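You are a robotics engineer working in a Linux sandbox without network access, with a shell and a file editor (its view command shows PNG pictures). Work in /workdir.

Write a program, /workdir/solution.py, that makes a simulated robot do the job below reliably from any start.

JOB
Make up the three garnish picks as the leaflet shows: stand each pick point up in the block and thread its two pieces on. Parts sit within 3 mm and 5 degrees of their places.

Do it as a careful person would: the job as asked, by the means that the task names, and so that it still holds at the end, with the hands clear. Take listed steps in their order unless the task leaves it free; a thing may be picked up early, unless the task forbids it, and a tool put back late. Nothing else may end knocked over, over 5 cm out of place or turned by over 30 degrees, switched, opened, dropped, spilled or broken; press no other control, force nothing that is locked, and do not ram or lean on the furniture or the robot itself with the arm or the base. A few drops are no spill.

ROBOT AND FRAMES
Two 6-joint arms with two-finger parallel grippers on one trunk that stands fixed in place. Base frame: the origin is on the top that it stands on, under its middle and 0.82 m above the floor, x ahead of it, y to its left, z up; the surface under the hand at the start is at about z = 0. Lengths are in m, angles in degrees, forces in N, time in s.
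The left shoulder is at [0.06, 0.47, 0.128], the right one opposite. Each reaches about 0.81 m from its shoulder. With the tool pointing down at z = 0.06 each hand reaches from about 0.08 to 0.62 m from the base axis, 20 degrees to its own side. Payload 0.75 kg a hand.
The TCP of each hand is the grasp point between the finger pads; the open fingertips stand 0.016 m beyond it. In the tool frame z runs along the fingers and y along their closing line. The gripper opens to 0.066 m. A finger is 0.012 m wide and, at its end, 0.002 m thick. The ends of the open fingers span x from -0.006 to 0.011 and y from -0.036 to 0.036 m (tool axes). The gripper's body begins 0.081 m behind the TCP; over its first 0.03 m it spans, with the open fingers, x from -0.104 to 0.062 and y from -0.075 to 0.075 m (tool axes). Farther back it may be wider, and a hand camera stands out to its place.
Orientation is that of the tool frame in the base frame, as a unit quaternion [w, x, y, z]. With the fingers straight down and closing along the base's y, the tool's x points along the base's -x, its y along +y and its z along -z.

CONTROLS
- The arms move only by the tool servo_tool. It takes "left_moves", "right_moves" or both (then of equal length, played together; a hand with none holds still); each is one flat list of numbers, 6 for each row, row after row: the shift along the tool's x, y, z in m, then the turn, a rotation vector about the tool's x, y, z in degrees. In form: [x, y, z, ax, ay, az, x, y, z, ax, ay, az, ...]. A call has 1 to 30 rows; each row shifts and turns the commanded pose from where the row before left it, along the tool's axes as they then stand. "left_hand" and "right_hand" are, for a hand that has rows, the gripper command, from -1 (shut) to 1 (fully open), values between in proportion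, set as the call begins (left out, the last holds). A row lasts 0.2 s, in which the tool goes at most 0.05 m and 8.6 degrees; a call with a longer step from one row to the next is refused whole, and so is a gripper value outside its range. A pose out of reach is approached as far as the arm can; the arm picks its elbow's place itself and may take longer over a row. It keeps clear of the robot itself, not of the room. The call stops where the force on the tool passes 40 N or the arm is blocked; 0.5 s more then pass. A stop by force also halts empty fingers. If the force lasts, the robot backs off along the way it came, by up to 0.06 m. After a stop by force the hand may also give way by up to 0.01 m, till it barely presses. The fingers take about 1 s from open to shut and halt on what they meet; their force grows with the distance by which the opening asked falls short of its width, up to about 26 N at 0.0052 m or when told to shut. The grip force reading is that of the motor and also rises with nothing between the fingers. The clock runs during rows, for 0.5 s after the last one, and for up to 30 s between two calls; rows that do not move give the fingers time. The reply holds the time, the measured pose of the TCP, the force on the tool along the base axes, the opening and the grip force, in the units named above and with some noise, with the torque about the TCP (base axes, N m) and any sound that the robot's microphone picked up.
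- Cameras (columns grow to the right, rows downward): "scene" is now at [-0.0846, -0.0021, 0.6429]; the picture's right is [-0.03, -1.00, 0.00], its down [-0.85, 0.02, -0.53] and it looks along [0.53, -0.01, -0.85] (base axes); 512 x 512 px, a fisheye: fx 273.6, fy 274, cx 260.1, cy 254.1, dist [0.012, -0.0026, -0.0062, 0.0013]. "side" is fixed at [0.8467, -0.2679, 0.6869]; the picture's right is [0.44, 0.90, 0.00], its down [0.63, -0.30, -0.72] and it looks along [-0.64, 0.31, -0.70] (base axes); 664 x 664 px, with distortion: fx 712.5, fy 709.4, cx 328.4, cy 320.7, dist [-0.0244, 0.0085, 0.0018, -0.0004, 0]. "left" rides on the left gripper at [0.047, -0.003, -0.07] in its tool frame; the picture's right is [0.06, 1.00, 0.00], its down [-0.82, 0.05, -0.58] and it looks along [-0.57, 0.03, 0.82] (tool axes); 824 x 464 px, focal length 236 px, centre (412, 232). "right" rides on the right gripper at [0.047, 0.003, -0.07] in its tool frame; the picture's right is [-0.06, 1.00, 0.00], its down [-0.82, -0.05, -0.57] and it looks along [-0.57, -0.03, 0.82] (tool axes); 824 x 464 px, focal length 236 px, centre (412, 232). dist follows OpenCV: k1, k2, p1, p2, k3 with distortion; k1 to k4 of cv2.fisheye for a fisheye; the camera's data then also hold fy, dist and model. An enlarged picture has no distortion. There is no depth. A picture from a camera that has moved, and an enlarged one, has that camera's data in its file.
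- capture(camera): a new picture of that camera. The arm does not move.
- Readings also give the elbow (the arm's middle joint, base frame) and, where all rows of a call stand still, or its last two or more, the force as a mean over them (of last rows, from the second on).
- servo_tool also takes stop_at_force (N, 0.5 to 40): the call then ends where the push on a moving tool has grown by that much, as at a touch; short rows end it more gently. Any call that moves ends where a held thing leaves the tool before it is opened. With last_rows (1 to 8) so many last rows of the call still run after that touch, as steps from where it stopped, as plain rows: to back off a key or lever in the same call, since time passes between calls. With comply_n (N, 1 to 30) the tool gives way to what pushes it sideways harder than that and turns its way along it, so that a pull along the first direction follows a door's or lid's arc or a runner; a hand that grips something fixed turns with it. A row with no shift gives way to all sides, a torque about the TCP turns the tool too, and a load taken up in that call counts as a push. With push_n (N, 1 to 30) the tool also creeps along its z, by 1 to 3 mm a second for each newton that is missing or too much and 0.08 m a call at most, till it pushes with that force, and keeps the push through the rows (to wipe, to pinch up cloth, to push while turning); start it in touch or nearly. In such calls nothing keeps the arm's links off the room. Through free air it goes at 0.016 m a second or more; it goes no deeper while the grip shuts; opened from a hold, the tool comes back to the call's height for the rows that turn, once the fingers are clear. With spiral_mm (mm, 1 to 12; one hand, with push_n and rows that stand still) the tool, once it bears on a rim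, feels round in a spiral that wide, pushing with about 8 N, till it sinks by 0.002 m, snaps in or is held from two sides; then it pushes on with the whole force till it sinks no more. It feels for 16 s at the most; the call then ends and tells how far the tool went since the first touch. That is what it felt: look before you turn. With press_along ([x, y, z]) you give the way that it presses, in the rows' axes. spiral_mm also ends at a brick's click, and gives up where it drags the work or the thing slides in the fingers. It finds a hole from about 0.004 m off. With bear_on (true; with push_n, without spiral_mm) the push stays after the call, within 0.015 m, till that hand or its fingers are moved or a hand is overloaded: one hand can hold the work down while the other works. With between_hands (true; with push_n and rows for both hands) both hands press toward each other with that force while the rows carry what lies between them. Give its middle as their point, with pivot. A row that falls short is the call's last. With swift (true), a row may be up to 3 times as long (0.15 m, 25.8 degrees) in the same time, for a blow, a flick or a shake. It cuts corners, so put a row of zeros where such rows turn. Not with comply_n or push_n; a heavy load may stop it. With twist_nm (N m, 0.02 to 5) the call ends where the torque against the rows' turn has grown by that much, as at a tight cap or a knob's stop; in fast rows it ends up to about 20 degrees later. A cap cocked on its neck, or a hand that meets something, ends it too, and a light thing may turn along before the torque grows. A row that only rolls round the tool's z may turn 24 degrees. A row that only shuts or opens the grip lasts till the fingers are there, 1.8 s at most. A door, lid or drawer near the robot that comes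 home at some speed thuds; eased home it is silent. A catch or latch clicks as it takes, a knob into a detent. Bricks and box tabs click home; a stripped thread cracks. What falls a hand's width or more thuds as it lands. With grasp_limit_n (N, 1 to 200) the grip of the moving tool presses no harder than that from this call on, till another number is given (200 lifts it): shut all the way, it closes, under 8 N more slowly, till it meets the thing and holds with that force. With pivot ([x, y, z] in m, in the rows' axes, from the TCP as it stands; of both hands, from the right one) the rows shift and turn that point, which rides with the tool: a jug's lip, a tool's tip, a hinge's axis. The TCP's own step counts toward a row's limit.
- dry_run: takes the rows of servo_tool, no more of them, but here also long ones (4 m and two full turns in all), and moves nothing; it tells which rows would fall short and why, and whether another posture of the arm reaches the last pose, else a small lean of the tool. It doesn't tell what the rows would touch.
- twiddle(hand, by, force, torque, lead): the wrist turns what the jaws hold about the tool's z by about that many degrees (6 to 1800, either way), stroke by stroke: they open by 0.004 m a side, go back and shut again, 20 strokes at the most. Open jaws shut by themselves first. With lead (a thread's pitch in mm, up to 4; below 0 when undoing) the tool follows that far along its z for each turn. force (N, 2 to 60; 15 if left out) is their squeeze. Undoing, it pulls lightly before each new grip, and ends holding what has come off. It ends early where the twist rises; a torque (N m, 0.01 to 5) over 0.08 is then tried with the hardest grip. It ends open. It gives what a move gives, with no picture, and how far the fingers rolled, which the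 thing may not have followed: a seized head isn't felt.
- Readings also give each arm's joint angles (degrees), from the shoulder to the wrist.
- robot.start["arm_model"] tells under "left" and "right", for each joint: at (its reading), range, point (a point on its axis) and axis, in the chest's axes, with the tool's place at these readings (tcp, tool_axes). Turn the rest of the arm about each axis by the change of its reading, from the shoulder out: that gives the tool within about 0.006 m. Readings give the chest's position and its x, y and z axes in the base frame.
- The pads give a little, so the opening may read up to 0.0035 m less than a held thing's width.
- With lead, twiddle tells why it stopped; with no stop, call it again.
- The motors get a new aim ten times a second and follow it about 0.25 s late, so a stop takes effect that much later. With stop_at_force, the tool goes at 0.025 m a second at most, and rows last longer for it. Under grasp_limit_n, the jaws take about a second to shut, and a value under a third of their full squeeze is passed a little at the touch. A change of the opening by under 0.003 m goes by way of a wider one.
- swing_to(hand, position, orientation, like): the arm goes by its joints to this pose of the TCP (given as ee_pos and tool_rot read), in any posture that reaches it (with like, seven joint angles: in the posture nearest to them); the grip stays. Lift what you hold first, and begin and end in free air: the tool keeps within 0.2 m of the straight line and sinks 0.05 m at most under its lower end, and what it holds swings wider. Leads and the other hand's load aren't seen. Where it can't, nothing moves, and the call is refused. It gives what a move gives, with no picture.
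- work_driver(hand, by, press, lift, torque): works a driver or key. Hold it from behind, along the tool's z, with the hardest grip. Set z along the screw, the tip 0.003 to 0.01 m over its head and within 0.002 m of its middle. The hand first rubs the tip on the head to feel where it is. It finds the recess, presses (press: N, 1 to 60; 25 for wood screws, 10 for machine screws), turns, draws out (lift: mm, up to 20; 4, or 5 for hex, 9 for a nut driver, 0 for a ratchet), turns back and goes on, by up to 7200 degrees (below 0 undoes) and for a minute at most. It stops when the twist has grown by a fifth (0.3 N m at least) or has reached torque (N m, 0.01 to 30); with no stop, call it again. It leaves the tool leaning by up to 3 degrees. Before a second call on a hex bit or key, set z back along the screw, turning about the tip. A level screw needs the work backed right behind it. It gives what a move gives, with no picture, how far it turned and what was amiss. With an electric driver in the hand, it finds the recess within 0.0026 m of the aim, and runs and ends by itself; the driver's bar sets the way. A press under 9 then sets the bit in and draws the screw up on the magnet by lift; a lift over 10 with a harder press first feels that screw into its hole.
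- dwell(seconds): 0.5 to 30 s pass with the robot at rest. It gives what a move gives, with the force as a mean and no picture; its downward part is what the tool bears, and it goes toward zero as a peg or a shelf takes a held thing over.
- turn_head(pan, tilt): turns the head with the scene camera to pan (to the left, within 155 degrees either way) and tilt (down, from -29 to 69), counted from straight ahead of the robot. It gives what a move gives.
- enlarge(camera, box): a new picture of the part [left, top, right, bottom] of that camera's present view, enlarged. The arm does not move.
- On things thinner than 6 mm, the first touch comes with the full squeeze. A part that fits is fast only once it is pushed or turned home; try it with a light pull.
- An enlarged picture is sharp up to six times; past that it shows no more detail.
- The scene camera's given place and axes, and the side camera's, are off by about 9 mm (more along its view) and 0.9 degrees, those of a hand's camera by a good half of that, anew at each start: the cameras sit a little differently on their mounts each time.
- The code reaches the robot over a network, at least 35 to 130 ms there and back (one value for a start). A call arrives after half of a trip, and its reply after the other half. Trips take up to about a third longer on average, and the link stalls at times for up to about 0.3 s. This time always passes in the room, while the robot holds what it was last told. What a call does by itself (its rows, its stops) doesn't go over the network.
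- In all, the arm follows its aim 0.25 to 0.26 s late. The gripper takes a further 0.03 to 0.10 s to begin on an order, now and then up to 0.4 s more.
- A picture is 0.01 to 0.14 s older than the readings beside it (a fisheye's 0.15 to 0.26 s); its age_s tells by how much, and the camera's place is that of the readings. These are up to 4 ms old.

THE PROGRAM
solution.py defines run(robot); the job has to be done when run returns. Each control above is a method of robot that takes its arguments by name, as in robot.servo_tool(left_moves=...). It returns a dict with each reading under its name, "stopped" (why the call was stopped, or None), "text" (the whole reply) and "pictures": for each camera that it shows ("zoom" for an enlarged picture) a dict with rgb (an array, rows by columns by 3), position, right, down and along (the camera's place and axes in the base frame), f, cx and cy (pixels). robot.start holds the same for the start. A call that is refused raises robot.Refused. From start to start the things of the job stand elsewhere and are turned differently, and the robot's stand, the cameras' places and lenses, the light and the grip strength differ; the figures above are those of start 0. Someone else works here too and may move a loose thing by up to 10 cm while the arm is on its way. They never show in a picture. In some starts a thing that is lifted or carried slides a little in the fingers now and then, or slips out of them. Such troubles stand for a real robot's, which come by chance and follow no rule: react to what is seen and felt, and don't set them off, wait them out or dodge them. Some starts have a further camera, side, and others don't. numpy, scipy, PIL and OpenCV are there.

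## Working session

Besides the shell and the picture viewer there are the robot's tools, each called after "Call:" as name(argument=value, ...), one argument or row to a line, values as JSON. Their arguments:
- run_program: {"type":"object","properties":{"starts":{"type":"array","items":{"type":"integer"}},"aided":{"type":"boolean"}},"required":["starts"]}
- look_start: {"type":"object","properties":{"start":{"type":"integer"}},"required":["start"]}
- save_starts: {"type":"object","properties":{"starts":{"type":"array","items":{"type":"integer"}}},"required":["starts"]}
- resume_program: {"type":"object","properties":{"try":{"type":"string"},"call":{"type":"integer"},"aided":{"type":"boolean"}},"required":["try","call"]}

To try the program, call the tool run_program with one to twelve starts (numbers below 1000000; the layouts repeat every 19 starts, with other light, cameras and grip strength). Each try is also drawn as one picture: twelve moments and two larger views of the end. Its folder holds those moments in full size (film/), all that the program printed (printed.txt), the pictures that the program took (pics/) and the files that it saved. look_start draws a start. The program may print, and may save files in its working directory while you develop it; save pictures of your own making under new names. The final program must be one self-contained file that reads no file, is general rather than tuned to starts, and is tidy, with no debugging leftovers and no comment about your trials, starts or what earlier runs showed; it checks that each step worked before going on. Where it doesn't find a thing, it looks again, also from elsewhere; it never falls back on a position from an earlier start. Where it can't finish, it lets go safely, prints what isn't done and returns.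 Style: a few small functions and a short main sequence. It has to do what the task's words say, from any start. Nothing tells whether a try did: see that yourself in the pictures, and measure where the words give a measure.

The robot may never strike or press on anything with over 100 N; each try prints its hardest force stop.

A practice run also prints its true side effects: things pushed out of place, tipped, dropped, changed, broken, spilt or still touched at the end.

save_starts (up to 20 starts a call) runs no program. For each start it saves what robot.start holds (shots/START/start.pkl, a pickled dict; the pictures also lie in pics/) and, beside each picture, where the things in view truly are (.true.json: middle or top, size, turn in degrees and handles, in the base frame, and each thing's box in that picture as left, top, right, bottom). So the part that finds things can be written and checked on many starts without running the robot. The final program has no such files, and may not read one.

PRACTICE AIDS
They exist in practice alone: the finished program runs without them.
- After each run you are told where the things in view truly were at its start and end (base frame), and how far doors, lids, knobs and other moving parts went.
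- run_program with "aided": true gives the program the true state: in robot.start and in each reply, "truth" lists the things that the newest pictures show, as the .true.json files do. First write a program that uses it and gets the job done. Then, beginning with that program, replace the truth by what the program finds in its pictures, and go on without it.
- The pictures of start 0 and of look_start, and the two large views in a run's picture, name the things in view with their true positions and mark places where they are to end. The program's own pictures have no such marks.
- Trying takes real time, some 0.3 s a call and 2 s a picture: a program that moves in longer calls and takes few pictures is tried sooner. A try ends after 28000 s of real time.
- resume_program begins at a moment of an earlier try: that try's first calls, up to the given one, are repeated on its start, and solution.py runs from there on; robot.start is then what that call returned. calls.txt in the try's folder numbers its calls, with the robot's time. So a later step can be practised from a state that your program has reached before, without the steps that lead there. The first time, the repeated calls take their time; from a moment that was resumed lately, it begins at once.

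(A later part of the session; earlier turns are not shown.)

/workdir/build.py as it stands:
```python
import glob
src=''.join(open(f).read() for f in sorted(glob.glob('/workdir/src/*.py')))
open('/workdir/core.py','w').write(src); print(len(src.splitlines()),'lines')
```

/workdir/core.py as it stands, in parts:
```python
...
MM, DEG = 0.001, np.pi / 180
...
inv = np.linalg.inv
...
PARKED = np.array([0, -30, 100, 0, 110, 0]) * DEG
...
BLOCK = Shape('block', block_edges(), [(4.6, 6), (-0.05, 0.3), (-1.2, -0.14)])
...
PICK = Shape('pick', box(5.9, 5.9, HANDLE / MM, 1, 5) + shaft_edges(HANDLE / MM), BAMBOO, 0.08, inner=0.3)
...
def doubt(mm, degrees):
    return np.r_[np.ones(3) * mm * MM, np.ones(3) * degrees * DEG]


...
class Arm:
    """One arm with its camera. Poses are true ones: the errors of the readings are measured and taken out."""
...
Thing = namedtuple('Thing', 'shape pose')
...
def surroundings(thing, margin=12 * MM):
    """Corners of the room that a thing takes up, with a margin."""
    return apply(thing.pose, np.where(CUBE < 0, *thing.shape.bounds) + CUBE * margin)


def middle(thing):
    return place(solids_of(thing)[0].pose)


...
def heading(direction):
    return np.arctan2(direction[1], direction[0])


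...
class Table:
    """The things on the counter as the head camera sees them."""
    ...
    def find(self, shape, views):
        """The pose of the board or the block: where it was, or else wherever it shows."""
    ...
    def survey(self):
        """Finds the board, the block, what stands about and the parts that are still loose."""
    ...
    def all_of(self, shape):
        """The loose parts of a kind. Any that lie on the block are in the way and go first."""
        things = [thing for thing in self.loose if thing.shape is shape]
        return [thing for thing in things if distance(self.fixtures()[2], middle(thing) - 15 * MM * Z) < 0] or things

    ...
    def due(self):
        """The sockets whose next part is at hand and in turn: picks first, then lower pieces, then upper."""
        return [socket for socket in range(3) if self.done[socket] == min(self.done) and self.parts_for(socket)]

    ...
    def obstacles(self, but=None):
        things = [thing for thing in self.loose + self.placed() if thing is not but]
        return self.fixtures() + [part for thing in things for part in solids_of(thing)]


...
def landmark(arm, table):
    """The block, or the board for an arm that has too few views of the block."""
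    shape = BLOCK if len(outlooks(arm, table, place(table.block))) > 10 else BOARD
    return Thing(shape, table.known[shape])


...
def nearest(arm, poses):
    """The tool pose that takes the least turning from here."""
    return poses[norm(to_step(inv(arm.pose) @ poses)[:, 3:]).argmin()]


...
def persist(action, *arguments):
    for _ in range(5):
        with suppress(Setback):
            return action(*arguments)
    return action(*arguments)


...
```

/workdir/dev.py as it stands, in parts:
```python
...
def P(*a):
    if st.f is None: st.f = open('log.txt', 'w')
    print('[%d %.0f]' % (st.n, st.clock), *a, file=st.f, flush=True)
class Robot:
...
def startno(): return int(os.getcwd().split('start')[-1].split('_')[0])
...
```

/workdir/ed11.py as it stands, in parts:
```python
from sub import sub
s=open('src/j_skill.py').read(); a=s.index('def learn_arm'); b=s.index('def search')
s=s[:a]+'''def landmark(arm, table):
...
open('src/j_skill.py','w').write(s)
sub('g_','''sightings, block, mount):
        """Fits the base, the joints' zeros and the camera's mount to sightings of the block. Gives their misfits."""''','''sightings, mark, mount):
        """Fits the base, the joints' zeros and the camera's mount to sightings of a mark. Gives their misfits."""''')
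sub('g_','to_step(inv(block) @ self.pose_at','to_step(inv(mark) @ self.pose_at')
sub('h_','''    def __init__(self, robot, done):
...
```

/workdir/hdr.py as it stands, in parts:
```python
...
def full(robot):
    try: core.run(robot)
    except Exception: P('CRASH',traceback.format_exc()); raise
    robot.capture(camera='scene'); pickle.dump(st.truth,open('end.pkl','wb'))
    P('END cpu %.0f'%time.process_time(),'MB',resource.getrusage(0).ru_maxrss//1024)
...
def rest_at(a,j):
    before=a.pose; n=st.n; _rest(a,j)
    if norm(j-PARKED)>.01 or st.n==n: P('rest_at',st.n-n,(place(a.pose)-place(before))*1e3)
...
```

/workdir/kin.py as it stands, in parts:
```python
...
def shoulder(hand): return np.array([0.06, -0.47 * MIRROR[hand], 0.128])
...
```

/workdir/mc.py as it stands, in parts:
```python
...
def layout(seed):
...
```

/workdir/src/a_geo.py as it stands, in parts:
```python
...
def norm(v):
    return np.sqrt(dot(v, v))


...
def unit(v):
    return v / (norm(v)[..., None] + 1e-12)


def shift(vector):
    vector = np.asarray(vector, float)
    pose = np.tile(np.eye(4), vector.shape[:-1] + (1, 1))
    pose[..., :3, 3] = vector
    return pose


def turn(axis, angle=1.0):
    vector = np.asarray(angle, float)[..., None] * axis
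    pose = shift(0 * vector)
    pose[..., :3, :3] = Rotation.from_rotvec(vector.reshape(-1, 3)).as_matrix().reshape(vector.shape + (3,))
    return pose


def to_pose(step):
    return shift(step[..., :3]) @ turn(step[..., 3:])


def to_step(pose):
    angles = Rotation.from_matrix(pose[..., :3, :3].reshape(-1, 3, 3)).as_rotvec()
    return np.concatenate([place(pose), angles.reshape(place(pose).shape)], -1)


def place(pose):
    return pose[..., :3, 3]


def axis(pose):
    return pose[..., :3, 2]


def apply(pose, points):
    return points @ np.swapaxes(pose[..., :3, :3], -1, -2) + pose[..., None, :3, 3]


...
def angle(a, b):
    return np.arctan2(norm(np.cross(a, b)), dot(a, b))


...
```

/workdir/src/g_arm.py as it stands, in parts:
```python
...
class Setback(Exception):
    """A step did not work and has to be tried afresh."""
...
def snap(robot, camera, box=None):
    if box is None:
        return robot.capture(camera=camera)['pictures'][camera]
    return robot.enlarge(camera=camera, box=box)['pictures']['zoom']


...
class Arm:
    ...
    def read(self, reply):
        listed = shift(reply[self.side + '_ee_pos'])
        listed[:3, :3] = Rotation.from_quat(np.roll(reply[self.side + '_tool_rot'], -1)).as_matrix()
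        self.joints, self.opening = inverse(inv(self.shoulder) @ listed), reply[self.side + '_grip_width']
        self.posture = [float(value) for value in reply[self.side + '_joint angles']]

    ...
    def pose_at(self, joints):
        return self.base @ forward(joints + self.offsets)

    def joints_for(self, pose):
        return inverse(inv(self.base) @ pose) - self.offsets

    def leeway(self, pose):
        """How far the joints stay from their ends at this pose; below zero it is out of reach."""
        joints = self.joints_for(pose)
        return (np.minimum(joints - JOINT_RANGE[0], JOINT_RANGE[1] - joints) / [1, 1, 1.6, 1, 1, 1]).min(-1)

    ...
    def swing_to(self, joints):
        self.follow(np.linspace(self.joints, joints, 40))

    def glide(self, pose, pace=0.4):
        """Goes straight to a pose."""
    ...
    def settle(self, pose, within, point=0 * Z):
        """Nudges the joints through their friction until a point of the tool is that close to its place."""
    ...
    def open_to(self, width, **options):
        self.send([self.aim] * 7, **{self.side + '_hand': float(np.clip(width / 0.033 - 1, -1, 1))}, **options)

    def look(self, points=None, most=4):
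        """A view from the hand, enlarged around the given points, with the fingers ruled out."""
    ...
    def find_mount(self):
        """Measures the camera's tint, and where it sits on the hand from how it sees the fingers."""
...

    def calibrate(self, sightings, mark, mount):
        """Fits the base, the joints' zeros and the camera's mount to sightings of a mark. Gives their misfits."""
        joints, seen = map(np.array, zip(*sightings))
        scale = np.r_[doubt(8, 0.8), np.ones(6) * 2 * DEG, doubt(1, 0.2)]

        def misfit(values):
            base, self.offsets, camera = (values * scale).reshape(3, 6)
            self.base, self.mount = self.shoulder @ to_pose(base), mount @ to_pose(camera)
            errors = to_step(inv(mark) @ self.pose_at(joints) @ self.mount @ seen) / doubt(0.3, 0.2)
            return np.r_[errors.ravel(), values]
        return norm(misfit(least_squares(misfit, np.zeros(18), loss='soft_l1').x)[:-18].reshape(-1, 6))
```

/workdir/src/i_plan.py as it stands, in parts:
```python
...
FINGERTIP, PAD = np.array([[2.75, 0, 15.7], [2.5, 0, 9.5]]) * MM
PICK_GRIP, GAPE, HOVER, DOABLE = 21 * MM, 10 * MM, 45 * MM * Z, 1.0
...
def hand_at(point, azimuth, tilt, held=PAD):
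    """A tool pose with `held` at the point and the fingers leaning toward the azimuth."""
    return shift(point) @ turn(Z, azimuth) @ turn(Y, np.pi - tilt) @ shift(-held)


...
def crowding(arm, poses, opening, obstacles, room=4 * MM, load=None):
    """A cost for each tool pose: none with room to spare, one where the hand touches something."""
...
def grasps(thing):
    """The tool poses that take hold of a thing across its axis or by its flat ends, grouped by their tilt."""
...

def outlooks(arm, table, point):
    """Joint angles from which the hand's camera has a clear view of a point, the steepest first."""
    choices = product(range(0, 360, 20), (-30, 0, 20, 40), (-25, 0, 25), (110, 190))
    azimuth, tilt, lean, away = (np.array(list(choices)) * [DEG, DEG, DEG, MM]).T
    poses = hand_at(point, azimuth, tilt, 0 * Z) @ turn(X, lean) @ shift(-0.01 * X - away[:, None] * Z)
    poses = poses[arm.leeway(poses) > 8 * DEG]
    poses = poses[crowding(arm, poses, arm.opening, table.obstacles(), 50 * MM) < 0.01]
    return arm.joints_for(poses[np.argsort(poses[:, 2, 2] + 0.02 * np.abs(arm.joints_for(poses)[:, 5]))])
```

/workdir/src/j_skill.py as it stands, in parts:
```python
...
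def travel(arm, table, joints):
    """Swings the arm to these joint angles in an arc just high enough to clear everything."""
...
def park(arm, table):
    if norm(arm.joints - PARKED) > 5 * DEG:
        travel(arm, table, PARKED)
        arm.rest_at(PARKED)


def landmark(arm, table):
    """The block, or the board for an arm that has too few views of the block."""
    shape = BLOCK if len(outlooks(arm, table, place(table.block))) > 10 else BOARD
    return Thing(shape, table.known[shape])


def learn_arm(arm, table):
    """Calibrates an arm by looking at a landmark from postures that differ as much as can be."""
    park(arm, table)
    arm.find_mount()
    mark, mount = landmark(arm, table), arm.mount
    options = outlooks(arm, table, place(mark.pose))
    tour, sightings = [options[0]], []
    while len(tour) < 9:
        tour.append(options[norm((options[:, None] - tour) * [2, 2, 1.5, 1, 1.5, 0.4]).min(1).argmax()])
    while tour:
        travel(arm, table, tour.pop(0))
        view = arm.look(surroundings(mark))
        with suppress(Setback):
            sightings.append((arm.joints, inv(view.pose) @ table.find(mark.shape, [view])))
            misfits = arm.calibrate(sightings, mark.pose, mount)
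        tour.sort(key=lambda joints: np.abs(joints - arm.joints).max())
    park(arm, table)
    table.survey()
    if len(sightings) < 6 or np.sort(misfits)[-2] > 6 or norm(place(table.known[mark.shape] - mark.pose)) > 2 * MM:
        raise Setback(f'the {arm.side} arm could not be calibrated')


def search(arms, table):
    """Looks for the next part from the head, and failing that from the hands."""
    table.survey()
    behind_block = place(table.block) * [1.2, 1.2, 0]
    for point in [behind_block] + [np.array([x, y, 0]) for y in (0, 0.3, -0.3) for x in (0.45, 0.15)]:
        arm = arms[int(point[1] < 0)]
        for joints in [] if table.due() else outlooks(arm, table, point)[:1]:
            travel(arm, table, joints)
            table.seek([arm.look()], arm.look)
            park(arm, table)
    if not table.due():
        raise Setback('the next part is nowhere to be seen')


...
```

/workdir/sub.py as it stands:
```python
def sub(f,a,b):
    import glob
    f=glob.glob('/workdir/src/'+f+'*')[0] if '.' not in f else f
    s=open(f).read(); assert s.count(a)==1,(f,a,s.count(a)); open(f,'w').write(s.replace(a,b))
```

```bash
cd /workdir && export OPENBLAS_NUM_THREADS=1 && cat > ed12.py <<'EOF'
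from sub import sub
s=open('src/j_skill.py').read(); a=s.index('def landmark'); b=s.index('def search')
s=s[:a]+'''def learn_arm(arm, table):
    """Calibrates an arm by looking at the block from postures that differ as much as can be."""
    park(arm, table)
    arm.find_mount()
    block, mount, options = table.block, arm.mount, outlooks(arm, table, place(table.block), 25)
    tour, sightings = [options[0]], []
    while len(tour) < 9:
        tour.append(options[norm((options[:, None] - tour) * [2, 2, 1.5, 1, 1.5, 0.4]).min(1).argmax()])
    while tour:
        travel(arm, table, tour.pop(0))
        view = arm.look(surroundings(Thing(BLOCK, block)))
        with suppress(Setback):
            sightings.append((arm.joints, inv(view.pose) @ table.find(BLOCK, [view])))
            misfits = arm.calibrate(sightings, block, mount)
        tour.sort(key=lambda joints: np.abs(joints - arm.joints).max())
    park(arm, table)
    table.survey()
    if len(sightings) < 6 or np.sort(misfits)[-2] > 6 or norm(place(table.block - block)) > 2 * MM:
        raise Setback(f'the {arm.side} arm could not be calibrated')


'''+s[b:]
open('src/j_skill.py','w').write(s)
sub('g_','''sightings, mark, mount):
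        """Fits the base, the joints' zeros and the camera's mount to sightings of a mark. Gives their misfits."""''','''sightings, block, mount):
        """Fits the base, the joints' zeros and the camera's mount to sightings of the block. Gives their misfits."""''')
sub('g_','to_step(inv(mark) @ self.pose_at','to_step(inv(block) @ self.pose_at')
s=open('src/i_plan.py').read(); a=s.index('def outlooks')
s=s[:a]+'''def outlooks(arm, table, point, fewest=1):
    """Joint angles from which the hand's camera has a clear view of a point, from as near as the arm gets."""
    choices = np.array(list(product(range(0, 360, 20), (-30, 0, 20, 40), (-25, 0, 25), (110, 190))))
    for further_back in np.outer(range(8), [0, 5, 0, 60]):
        azimuth, tilt, lean, away = ((choices + further_back) * [DEG, DEG, DEG, MM]).T
        poses = hand_at(point, azimuth, tilt, 0 * Z) @ turn(X, lean) @ shift(-0.01 * X - away[:, None] * Z)
        poses = poses[arm.leeway(poses) > 8 * DEG]
        poses = poses[crowding(arm, poses, arm.opening, table.obstacles(), 50 * MM) < 0.01]
        if len(poses) >= fewest:
            return arm.joints_for(poses[np.argsort(poses[:, 2, 2] + 0.02 * np.abs(arm.joints_for(poses)[:, 5]))])
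    raise Setback(f'the {arm.side} hand gets no view')
'''
open('src/i_plan.py','w').write(s)
sub('j_','''        for joints in [] if table.due() else outlooks(arm, table, point)[:1]:
            travel(arm, table, joints)
''','''        if not table.due():
            travel(arm, table, outlooks(arm, table, point)[0])
''')
EOF
python ed12.py && python build.py && cat > t30.py <<'EOF'
from mc import *
import copy
for s in (1,0,2,5,6,9,16,25,29,33):
    arms,t,off=layout(s); a=arms[0]; op=outlooks(a,t,place(t.block),25); tour=[op[0]]
    while len(tour)<9: tour.append(op[norm((op[:, None] - tour) * [2, 2, 1.5, 1, 1.5, 0.4]).min(1).argmax()])
    r=np.random.default_rng(0); E=[];E0=[]; m0=a.mount; pk=t.all_of(PICK)[2]; h=shift(HOVER)@grasps(pk)[4][0]
    dist=norm(place(a.pose_at(np.array(tour))-t.block)); rng=np.ptp(tour,axis=0)/DEG
    for i in range(12):
        b=copy.copy(a); b.base=a.shoulder@to_pose(r.normal(size=6)*doubt(6,.5)); b.offsets=r.normal(size=6)*1.5*DEG; b.mount=m0@to_pose(r.normal(size=6)*doubt(.7,.2))
        S=[]
        for j in tour:
            c=b.pose_at(j+r.normal(size=6)*.03*DEG)@b.mount; seen=inv(c)@t.block; k=norm(place(seen))/.25
            S.append((j,shift(unit(place(seen))*r.normal()*.2e-3*k*k)@seen@to_pose(r.normal(size=6)*doubt(.1,.12)*k)))
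        c=copy.copy(a); mf=c.calibrate(S,t.block,m0); j=c.joints_for(h)
        f=lambda x: apply(inv(x.pose_at(j)@x.mount),middle(pk)[None])[0]
        E.append((norm(f(c)-f(b))*1e3,np.sort(mf)[-2],norm(place(inv(a.pose_at(tour[0])@m0)@t.block-S[0][1]))*1e3))
    print(s,place(t.block)[:2],len(op),dist.min().round(2),dist.max().round(2),rng.round(),'err,misfit,first',np.mean(E,0),np.max(E,0))
EOF
python t30.py
```

```text
1178 lines
1 [ 0.24 -0.04] 118 0.11 0.19 [ 39.  60.  94.  96.  81. 304.] err,misfit,first [ 0.52  2.38 27.74] [ 0.91  2.92 46.61]
0 [ 0.32 -0.25] 26 0.29 0.37 [ 46.  41.  75.  80.  53. 157.] err,misfit,first [ 1.85  4.36 39.55] [ 4.44  6.57 71.5 ]
2 [ 0.3 -0.3] 28 0.47 0.55 [120.  67.  90. 215.  70. 248.] err,misfit,first [ 2.07  6.32 45.06] [ 3.43  8.95 91.58]
5 [ 0.3  -0.33] 32 0.53 0.61 [136.  75. 112. 168.  68. 248.] err,misfit,first [ 1.58  7.06 44.8 ] [ 3.32 10.61 81.09]
6 [ 0.16 -0.27] 29 0.41 0.49 [115.  94. 112. 147.  69. 218.] err,misfit,first [ 2.28  5.87 42.17] [ 3.28  7.83 83.76]
9 [ 0.36 -0.28] 28 0.53 0.61 [150.  97. 110. 159.  58. 242.] err,misfit,first [ 2.55  7.93 44.37] [ 4.2  12.09 81.52]
16 [ 0.35 -0.37] 25 0.53 0.61 [122.  72. 104. 233.  57. 288.] err,misfit,first [ 2.83  7.04 49.01] [ 4.55 10.76 99.07]
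25 [ 0.33 -0.34] 26 0.53 0.61 [132.  76.  85. 197.  55. 260.] err,misfit,first [ 2.61  7.39 48.07] [ 3.89 10.43 98.4 ]Traceback (most recent call last):
  File "/workdir/t30.py", line 4, in <module>
    arms,t,off=layout(s); a=arms[0]; op=outlooks(a,t,place(t.block),25); tour=[op[0]]
                                        ~~~~~~~~^^^^^^^^^^^^^^^^^^^^^^^
  File "/workdir/core.py", line 926, in outlooks
    raise Setback(f'the {arm.side} hand gets no view')
core.Setback: the left hand gets no view
```

```bash
cd /workdir && export OPENBLAS_NUM_THREADS=1 && cat > ed13.py <<'EOF'
from sub import sub
s=open('src/i_plan.py').read(); a=s.index('def outlooks')
s=s[:a]+'''def outlooks(arm, table, point, tilts=(-30, 0, 20, 40), distances=(110, 190)):
    """Joint angles from which the hand's camera has a clear view of a point, the steepest first.
    Where the arm hardly gets near enough, views from further back are added."""
    choices = product(range(0, 360, 20), tilts, (-25, 0, 25), distances)
    azimuth, tilt, lean, away = (np.array(list(choices)) * [DEG, DEG, DEG, MM]).T
    poses = hand_at(point, azimuth, tilt, 0 * Z) @ turn(X, lean) @ shift(-0.01 * X - away[:, None] * Z)
    poses = poses[arm.leeway(poses) > 8 * DEG]
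    poses = poses[crowding(arm, poses, arm.opening, table.obstacles(), 50 * MM) < 0.01]
    joints = arm.joints_for(poses[np.argsort(poses[:, 2, 2] + 0.02 * np.abs(arm.joints_for(poses)[:, 5]))])
    if len(joints) < 15 and max(distances) < 600:
        return np.vstack([joints, outlooks(arm, table, point, range(20, 61, 10), [max(distances) + 100])])
    return joints
'''
open('src/i_plan.py','w').write(s)
sub('j_','place(table.block), 25)','place(table.block))')
EOF
python ed13.py && python build.py && sed -i 's/place(t.block),25)/place(t.block))/' t30.py && python t30.py
```

```text
1179 lines
1 [ 0.24 -0.04] 118 0.11 0.19 [ 39.  60.  94.  96.  81. 304.] err,misfit,first [ 0.52  2.38 27.74] [ 0.91  2.92 46.61]
0 [ 0.32 -0.25] 21 0.11 0.19 [ 26.  24.  35.  68.  34. 261.] err,misfit,first [ 0.85  2.91 35.29] [ 2.28  4.01 63.26]
2 [ 0.3 -0.3] 21 0.19 0.29 [ 35.  29.  67.  92.  50. 125.] err,misfit,first [ 1.5   3.81 37.51] [ 2.16  5.1  68.85]
5 [ 0.3  -0.33] 42 0.19 0.49 [ 49.  61.  84.  80.  57. 130.] err,misfit,first [ 2.07  5.69 38.6 ] [ 5.68  8.89 69.09]
6 [ 0.16 -0.27] 26 0.11 0.29 [ 29.  43.  69.  56.  51. 230.] err,misfit,first [ 1.37  3.23 35.54] [ 3.82  4.01 64.36]
9 [ 0.36 -0.28] 24 0.19 0.29 [ 38.  40.  66.  93.  54. 151.] err,misfit,first [ 1.68  3.72 38.21] [ 4.03  4.77 71.12]
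16 [ 0.35 -0.37] 59 0.29 0.69 [107.  92.  90. 113.  54. 126.] err,misfit,first [ 4.14  7.79 42.74] [ 8.18 10.2  79.73]
25 [ 0.33 -0.34] 66 0.29 0.69 [135.  88.  84. 128.  82. 140.] err,misfit,first [ 4.14  7.82 40.46] [ 6.83 12.81 73.95]
29 [ 0.23 -0.48] 29 0.29 0.69 [101.  71.  71. 122.  67. 143.] err,misfit,first [ 3.44  8.23 44.73] [ 7.87 12.06 83.8 ]
33 [ 0.22 -0.49] 30 0.29 0.69 [100.  78.  75. 122.  64. 143.] err,misfit,first [ 4.2   8.14 44.69] [ 6.21 12.36 83.61]
```

```bash
cd /workdir && export OPENBLAS_NUM_THREADS=1 && cat > ed14.py <<'EOF'
from sub import sub
s=open('src/i_plan.py').read(); a=s.index('def outlooks')
s=s[:a]+'''def outlooks(arm, table, point, tilts=(-30, 0, 20, 40), distances=(110, 190), wanted=15):
    """Joint angles from which the hand's camera has a clear view of a point, the steepest first.
    Where the arm hardly gets near enough, views from further back are added."""
    choices = product(range(0, 360, 20), tilts, (-25, 0, 25), distances)
    azimuth, tilt, lean, away = (np.array(list(choices)) * [DEG, DEG, DEG, MM]).T
    poses = hand_at(point, azimuth, tilt, 0 * Z) @ turn(X, lean) @ shift(-0.01 * X - away[:, None] * Z)
    poses = poses[arm.leeway(poses) > 8 * DEG]
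    poses = poses[crowding(arm, poses, arm.opening, table.obstacles(), 50 * MM) < 0.01]
    joints = arm.joints_for(poses[np.argsort(poses[:, 2, 2] + 0.02 * np.abs(arm.joints_for(poses)[:, 5]))])
    if len(joints) >= wanted or max(distances) > 700:
        return joints
    return np.r_[joints, outlooks(arm, table, point, range(20, 61, 10), [max(distances) + 50], wanted - len(joints))]
'''
open('src/i_plan.py','w').write(s)
sub('g_','''        scale = np.r_[doubt(8, 0.8), np.ones(6) * 2 * DEG, doubt(1, 0.2)]
''','''        scale = np.r_[doubt(8, 0.8), np.ones(6) * 2 * DEG, doubt(1, 0.2)]
        blur = np.outer(np.maximum(norm(place(seen)) / 0.26, 1), doubt(0.3, 0.2))
''')
sub('g_','@ seen) / doubt(0.3, 0.2)','@ seen) / blur')
EOF
python ed14.py && python build.py && python t30.py
cat > shove.py <<'EOF'
T={12:(.33,-.36,-6),31:(.3,-.33,15),50:(.37,-.33,-30),9:(.28,-.40,-90),28:(.28,-.33,-80),16:(.31,-.30,-24),4:(.2,-.3,178),0:(.39,-.10,-70),2:(.36,-.12,-45),3:(.36,.03,20),7:(.33,-.1,-140),10:(.40,.03,-87)}
def shove(robot):
    x,y,yaw=T[dev.startno()]; arms=[Arm(robot,s) for s in('left','right')]; a=arms[1]
    for b in arms: b.swing_to(PARKED)
    t=Table(robot,[0,0,0],cycle([-10])); persist(learn_arm,a,t)
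    for i in range(5):
        way=np.array([x,y,0])-place(t.block)*[1,1,0]; an=(yaw*DEG-heading(t.block[:3,0])+np.pi)%(2*np.pi)-np.pi; P('SHOVE',place(t.block),way,an/DEG)
        if norm(way)<.015 and abs(an)<.2: break
        g=nearest(a,t.block@hand_at(np.array([0,26,-4])*MM,np.array([0,np.pi]),0,FINGERTIP))
        with suppress(Setback):
            a.open_to(.036); travel(a,t,a.joints_for(shift(HOVER)@g)); a.glide(shift(.01*Z)@g); a.settle(shift(.008*Z)@g,MM); a.glide(g,.2); a.open_to(0,grasp_limit_n=200)
            a.glide(shift(place(t.block)+way)@turn(Z,an)@shift(-place(t.block))@g,.15)
        with suppress(Setback): a.rest_at(a.joints); a.open_to(.036)
        a.glide(shift(HOVER)@a.pose); park(a,t); t.survey()
    a.open_to(.066); robot.start=dict(robot.dwell(seconds=1),pictures={s:snap(robot,s) for s in('left','right')}); P('SHOVED',place(t.block),angle(axis(t.block),Z)/DEG)
def run(robot):
    robot=dev.Robot(robot); shove(robot); full(robot)
EOF
cat hdr.py shove.py > solution.py
```

```text
1180 lines
1 [ 0.24 -0.04] 118 0.11 0.19 [ 39.  60.  94.  96.  81. 304.] err,misfit,first [ 0.51  2.31 27.74] [ 0.93  2.79 46.61]
0 [ 0.32 -0.25] 21 0.11 0.19 [ 26.  24.  35.  68.  34. 261.] err,misfit,first [ 0.86  2.84 35.29] [ 2.29  4.01 63.26]
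2 [ 0.3 -0.3] 20 0.19 0.24 [ 31.  26.  59.  95.  44. 116.] err,misfit,first [ 1.01  2.98 37.51] [ 1.72  3.46 68.85]
5 [ 0.3  -0.33] 26 0.19 0.29 [ 34.  32.  62.  88.  43. 122.] err,misfit,first [ 1.59  2.77 38.6 ] [ 2.39  3.62 69.09]
6 [ 0.16 -0.27] 26 0.11 0.24 [ 25.  38.  63.  58.  50. 216.] err,misfit,first [ 1.38  2.59 35.54] [ 2.89  3.49 64.36]
9 [ 0.36 -0.28] 18 0.19 0.24 [ 32.  25.  55.  94.  34. 129.] err,misfit,first [ 2.03  2.9  38.21] [ 4.19  3.97 71.12]
16 [ 0.35 -0.37] 18 0.24 0.29 [ 33.  23.  40. 104.  34. 151.] err,misfit,first [ 2.01  3.1  41.15] [ 3.54  3.84 76.98]
25 [ 0.33 -0.34] 23 0.24 0.29 [ 26.  25.  56.  91.  32. 121.] err,misfit,first [ 1.53  2.66 39.51] [ 2.19  3.5  70.58]
29 [ 0.23 -0.48] 18 0.29 0.44 [30. 31. 51. 56. 43. 78.] err,misfit,first [ 1.76  2.69 44.73] [ 3.27  3.11 83.8 ]
33 [ 0.22 -0.49] 17 0.29 0.44 [30. 31. 52. 58. 37. 78.] err,misfit,first [ 1.98  2.65 44.69] [ 3.54  3.28 83.61]
```

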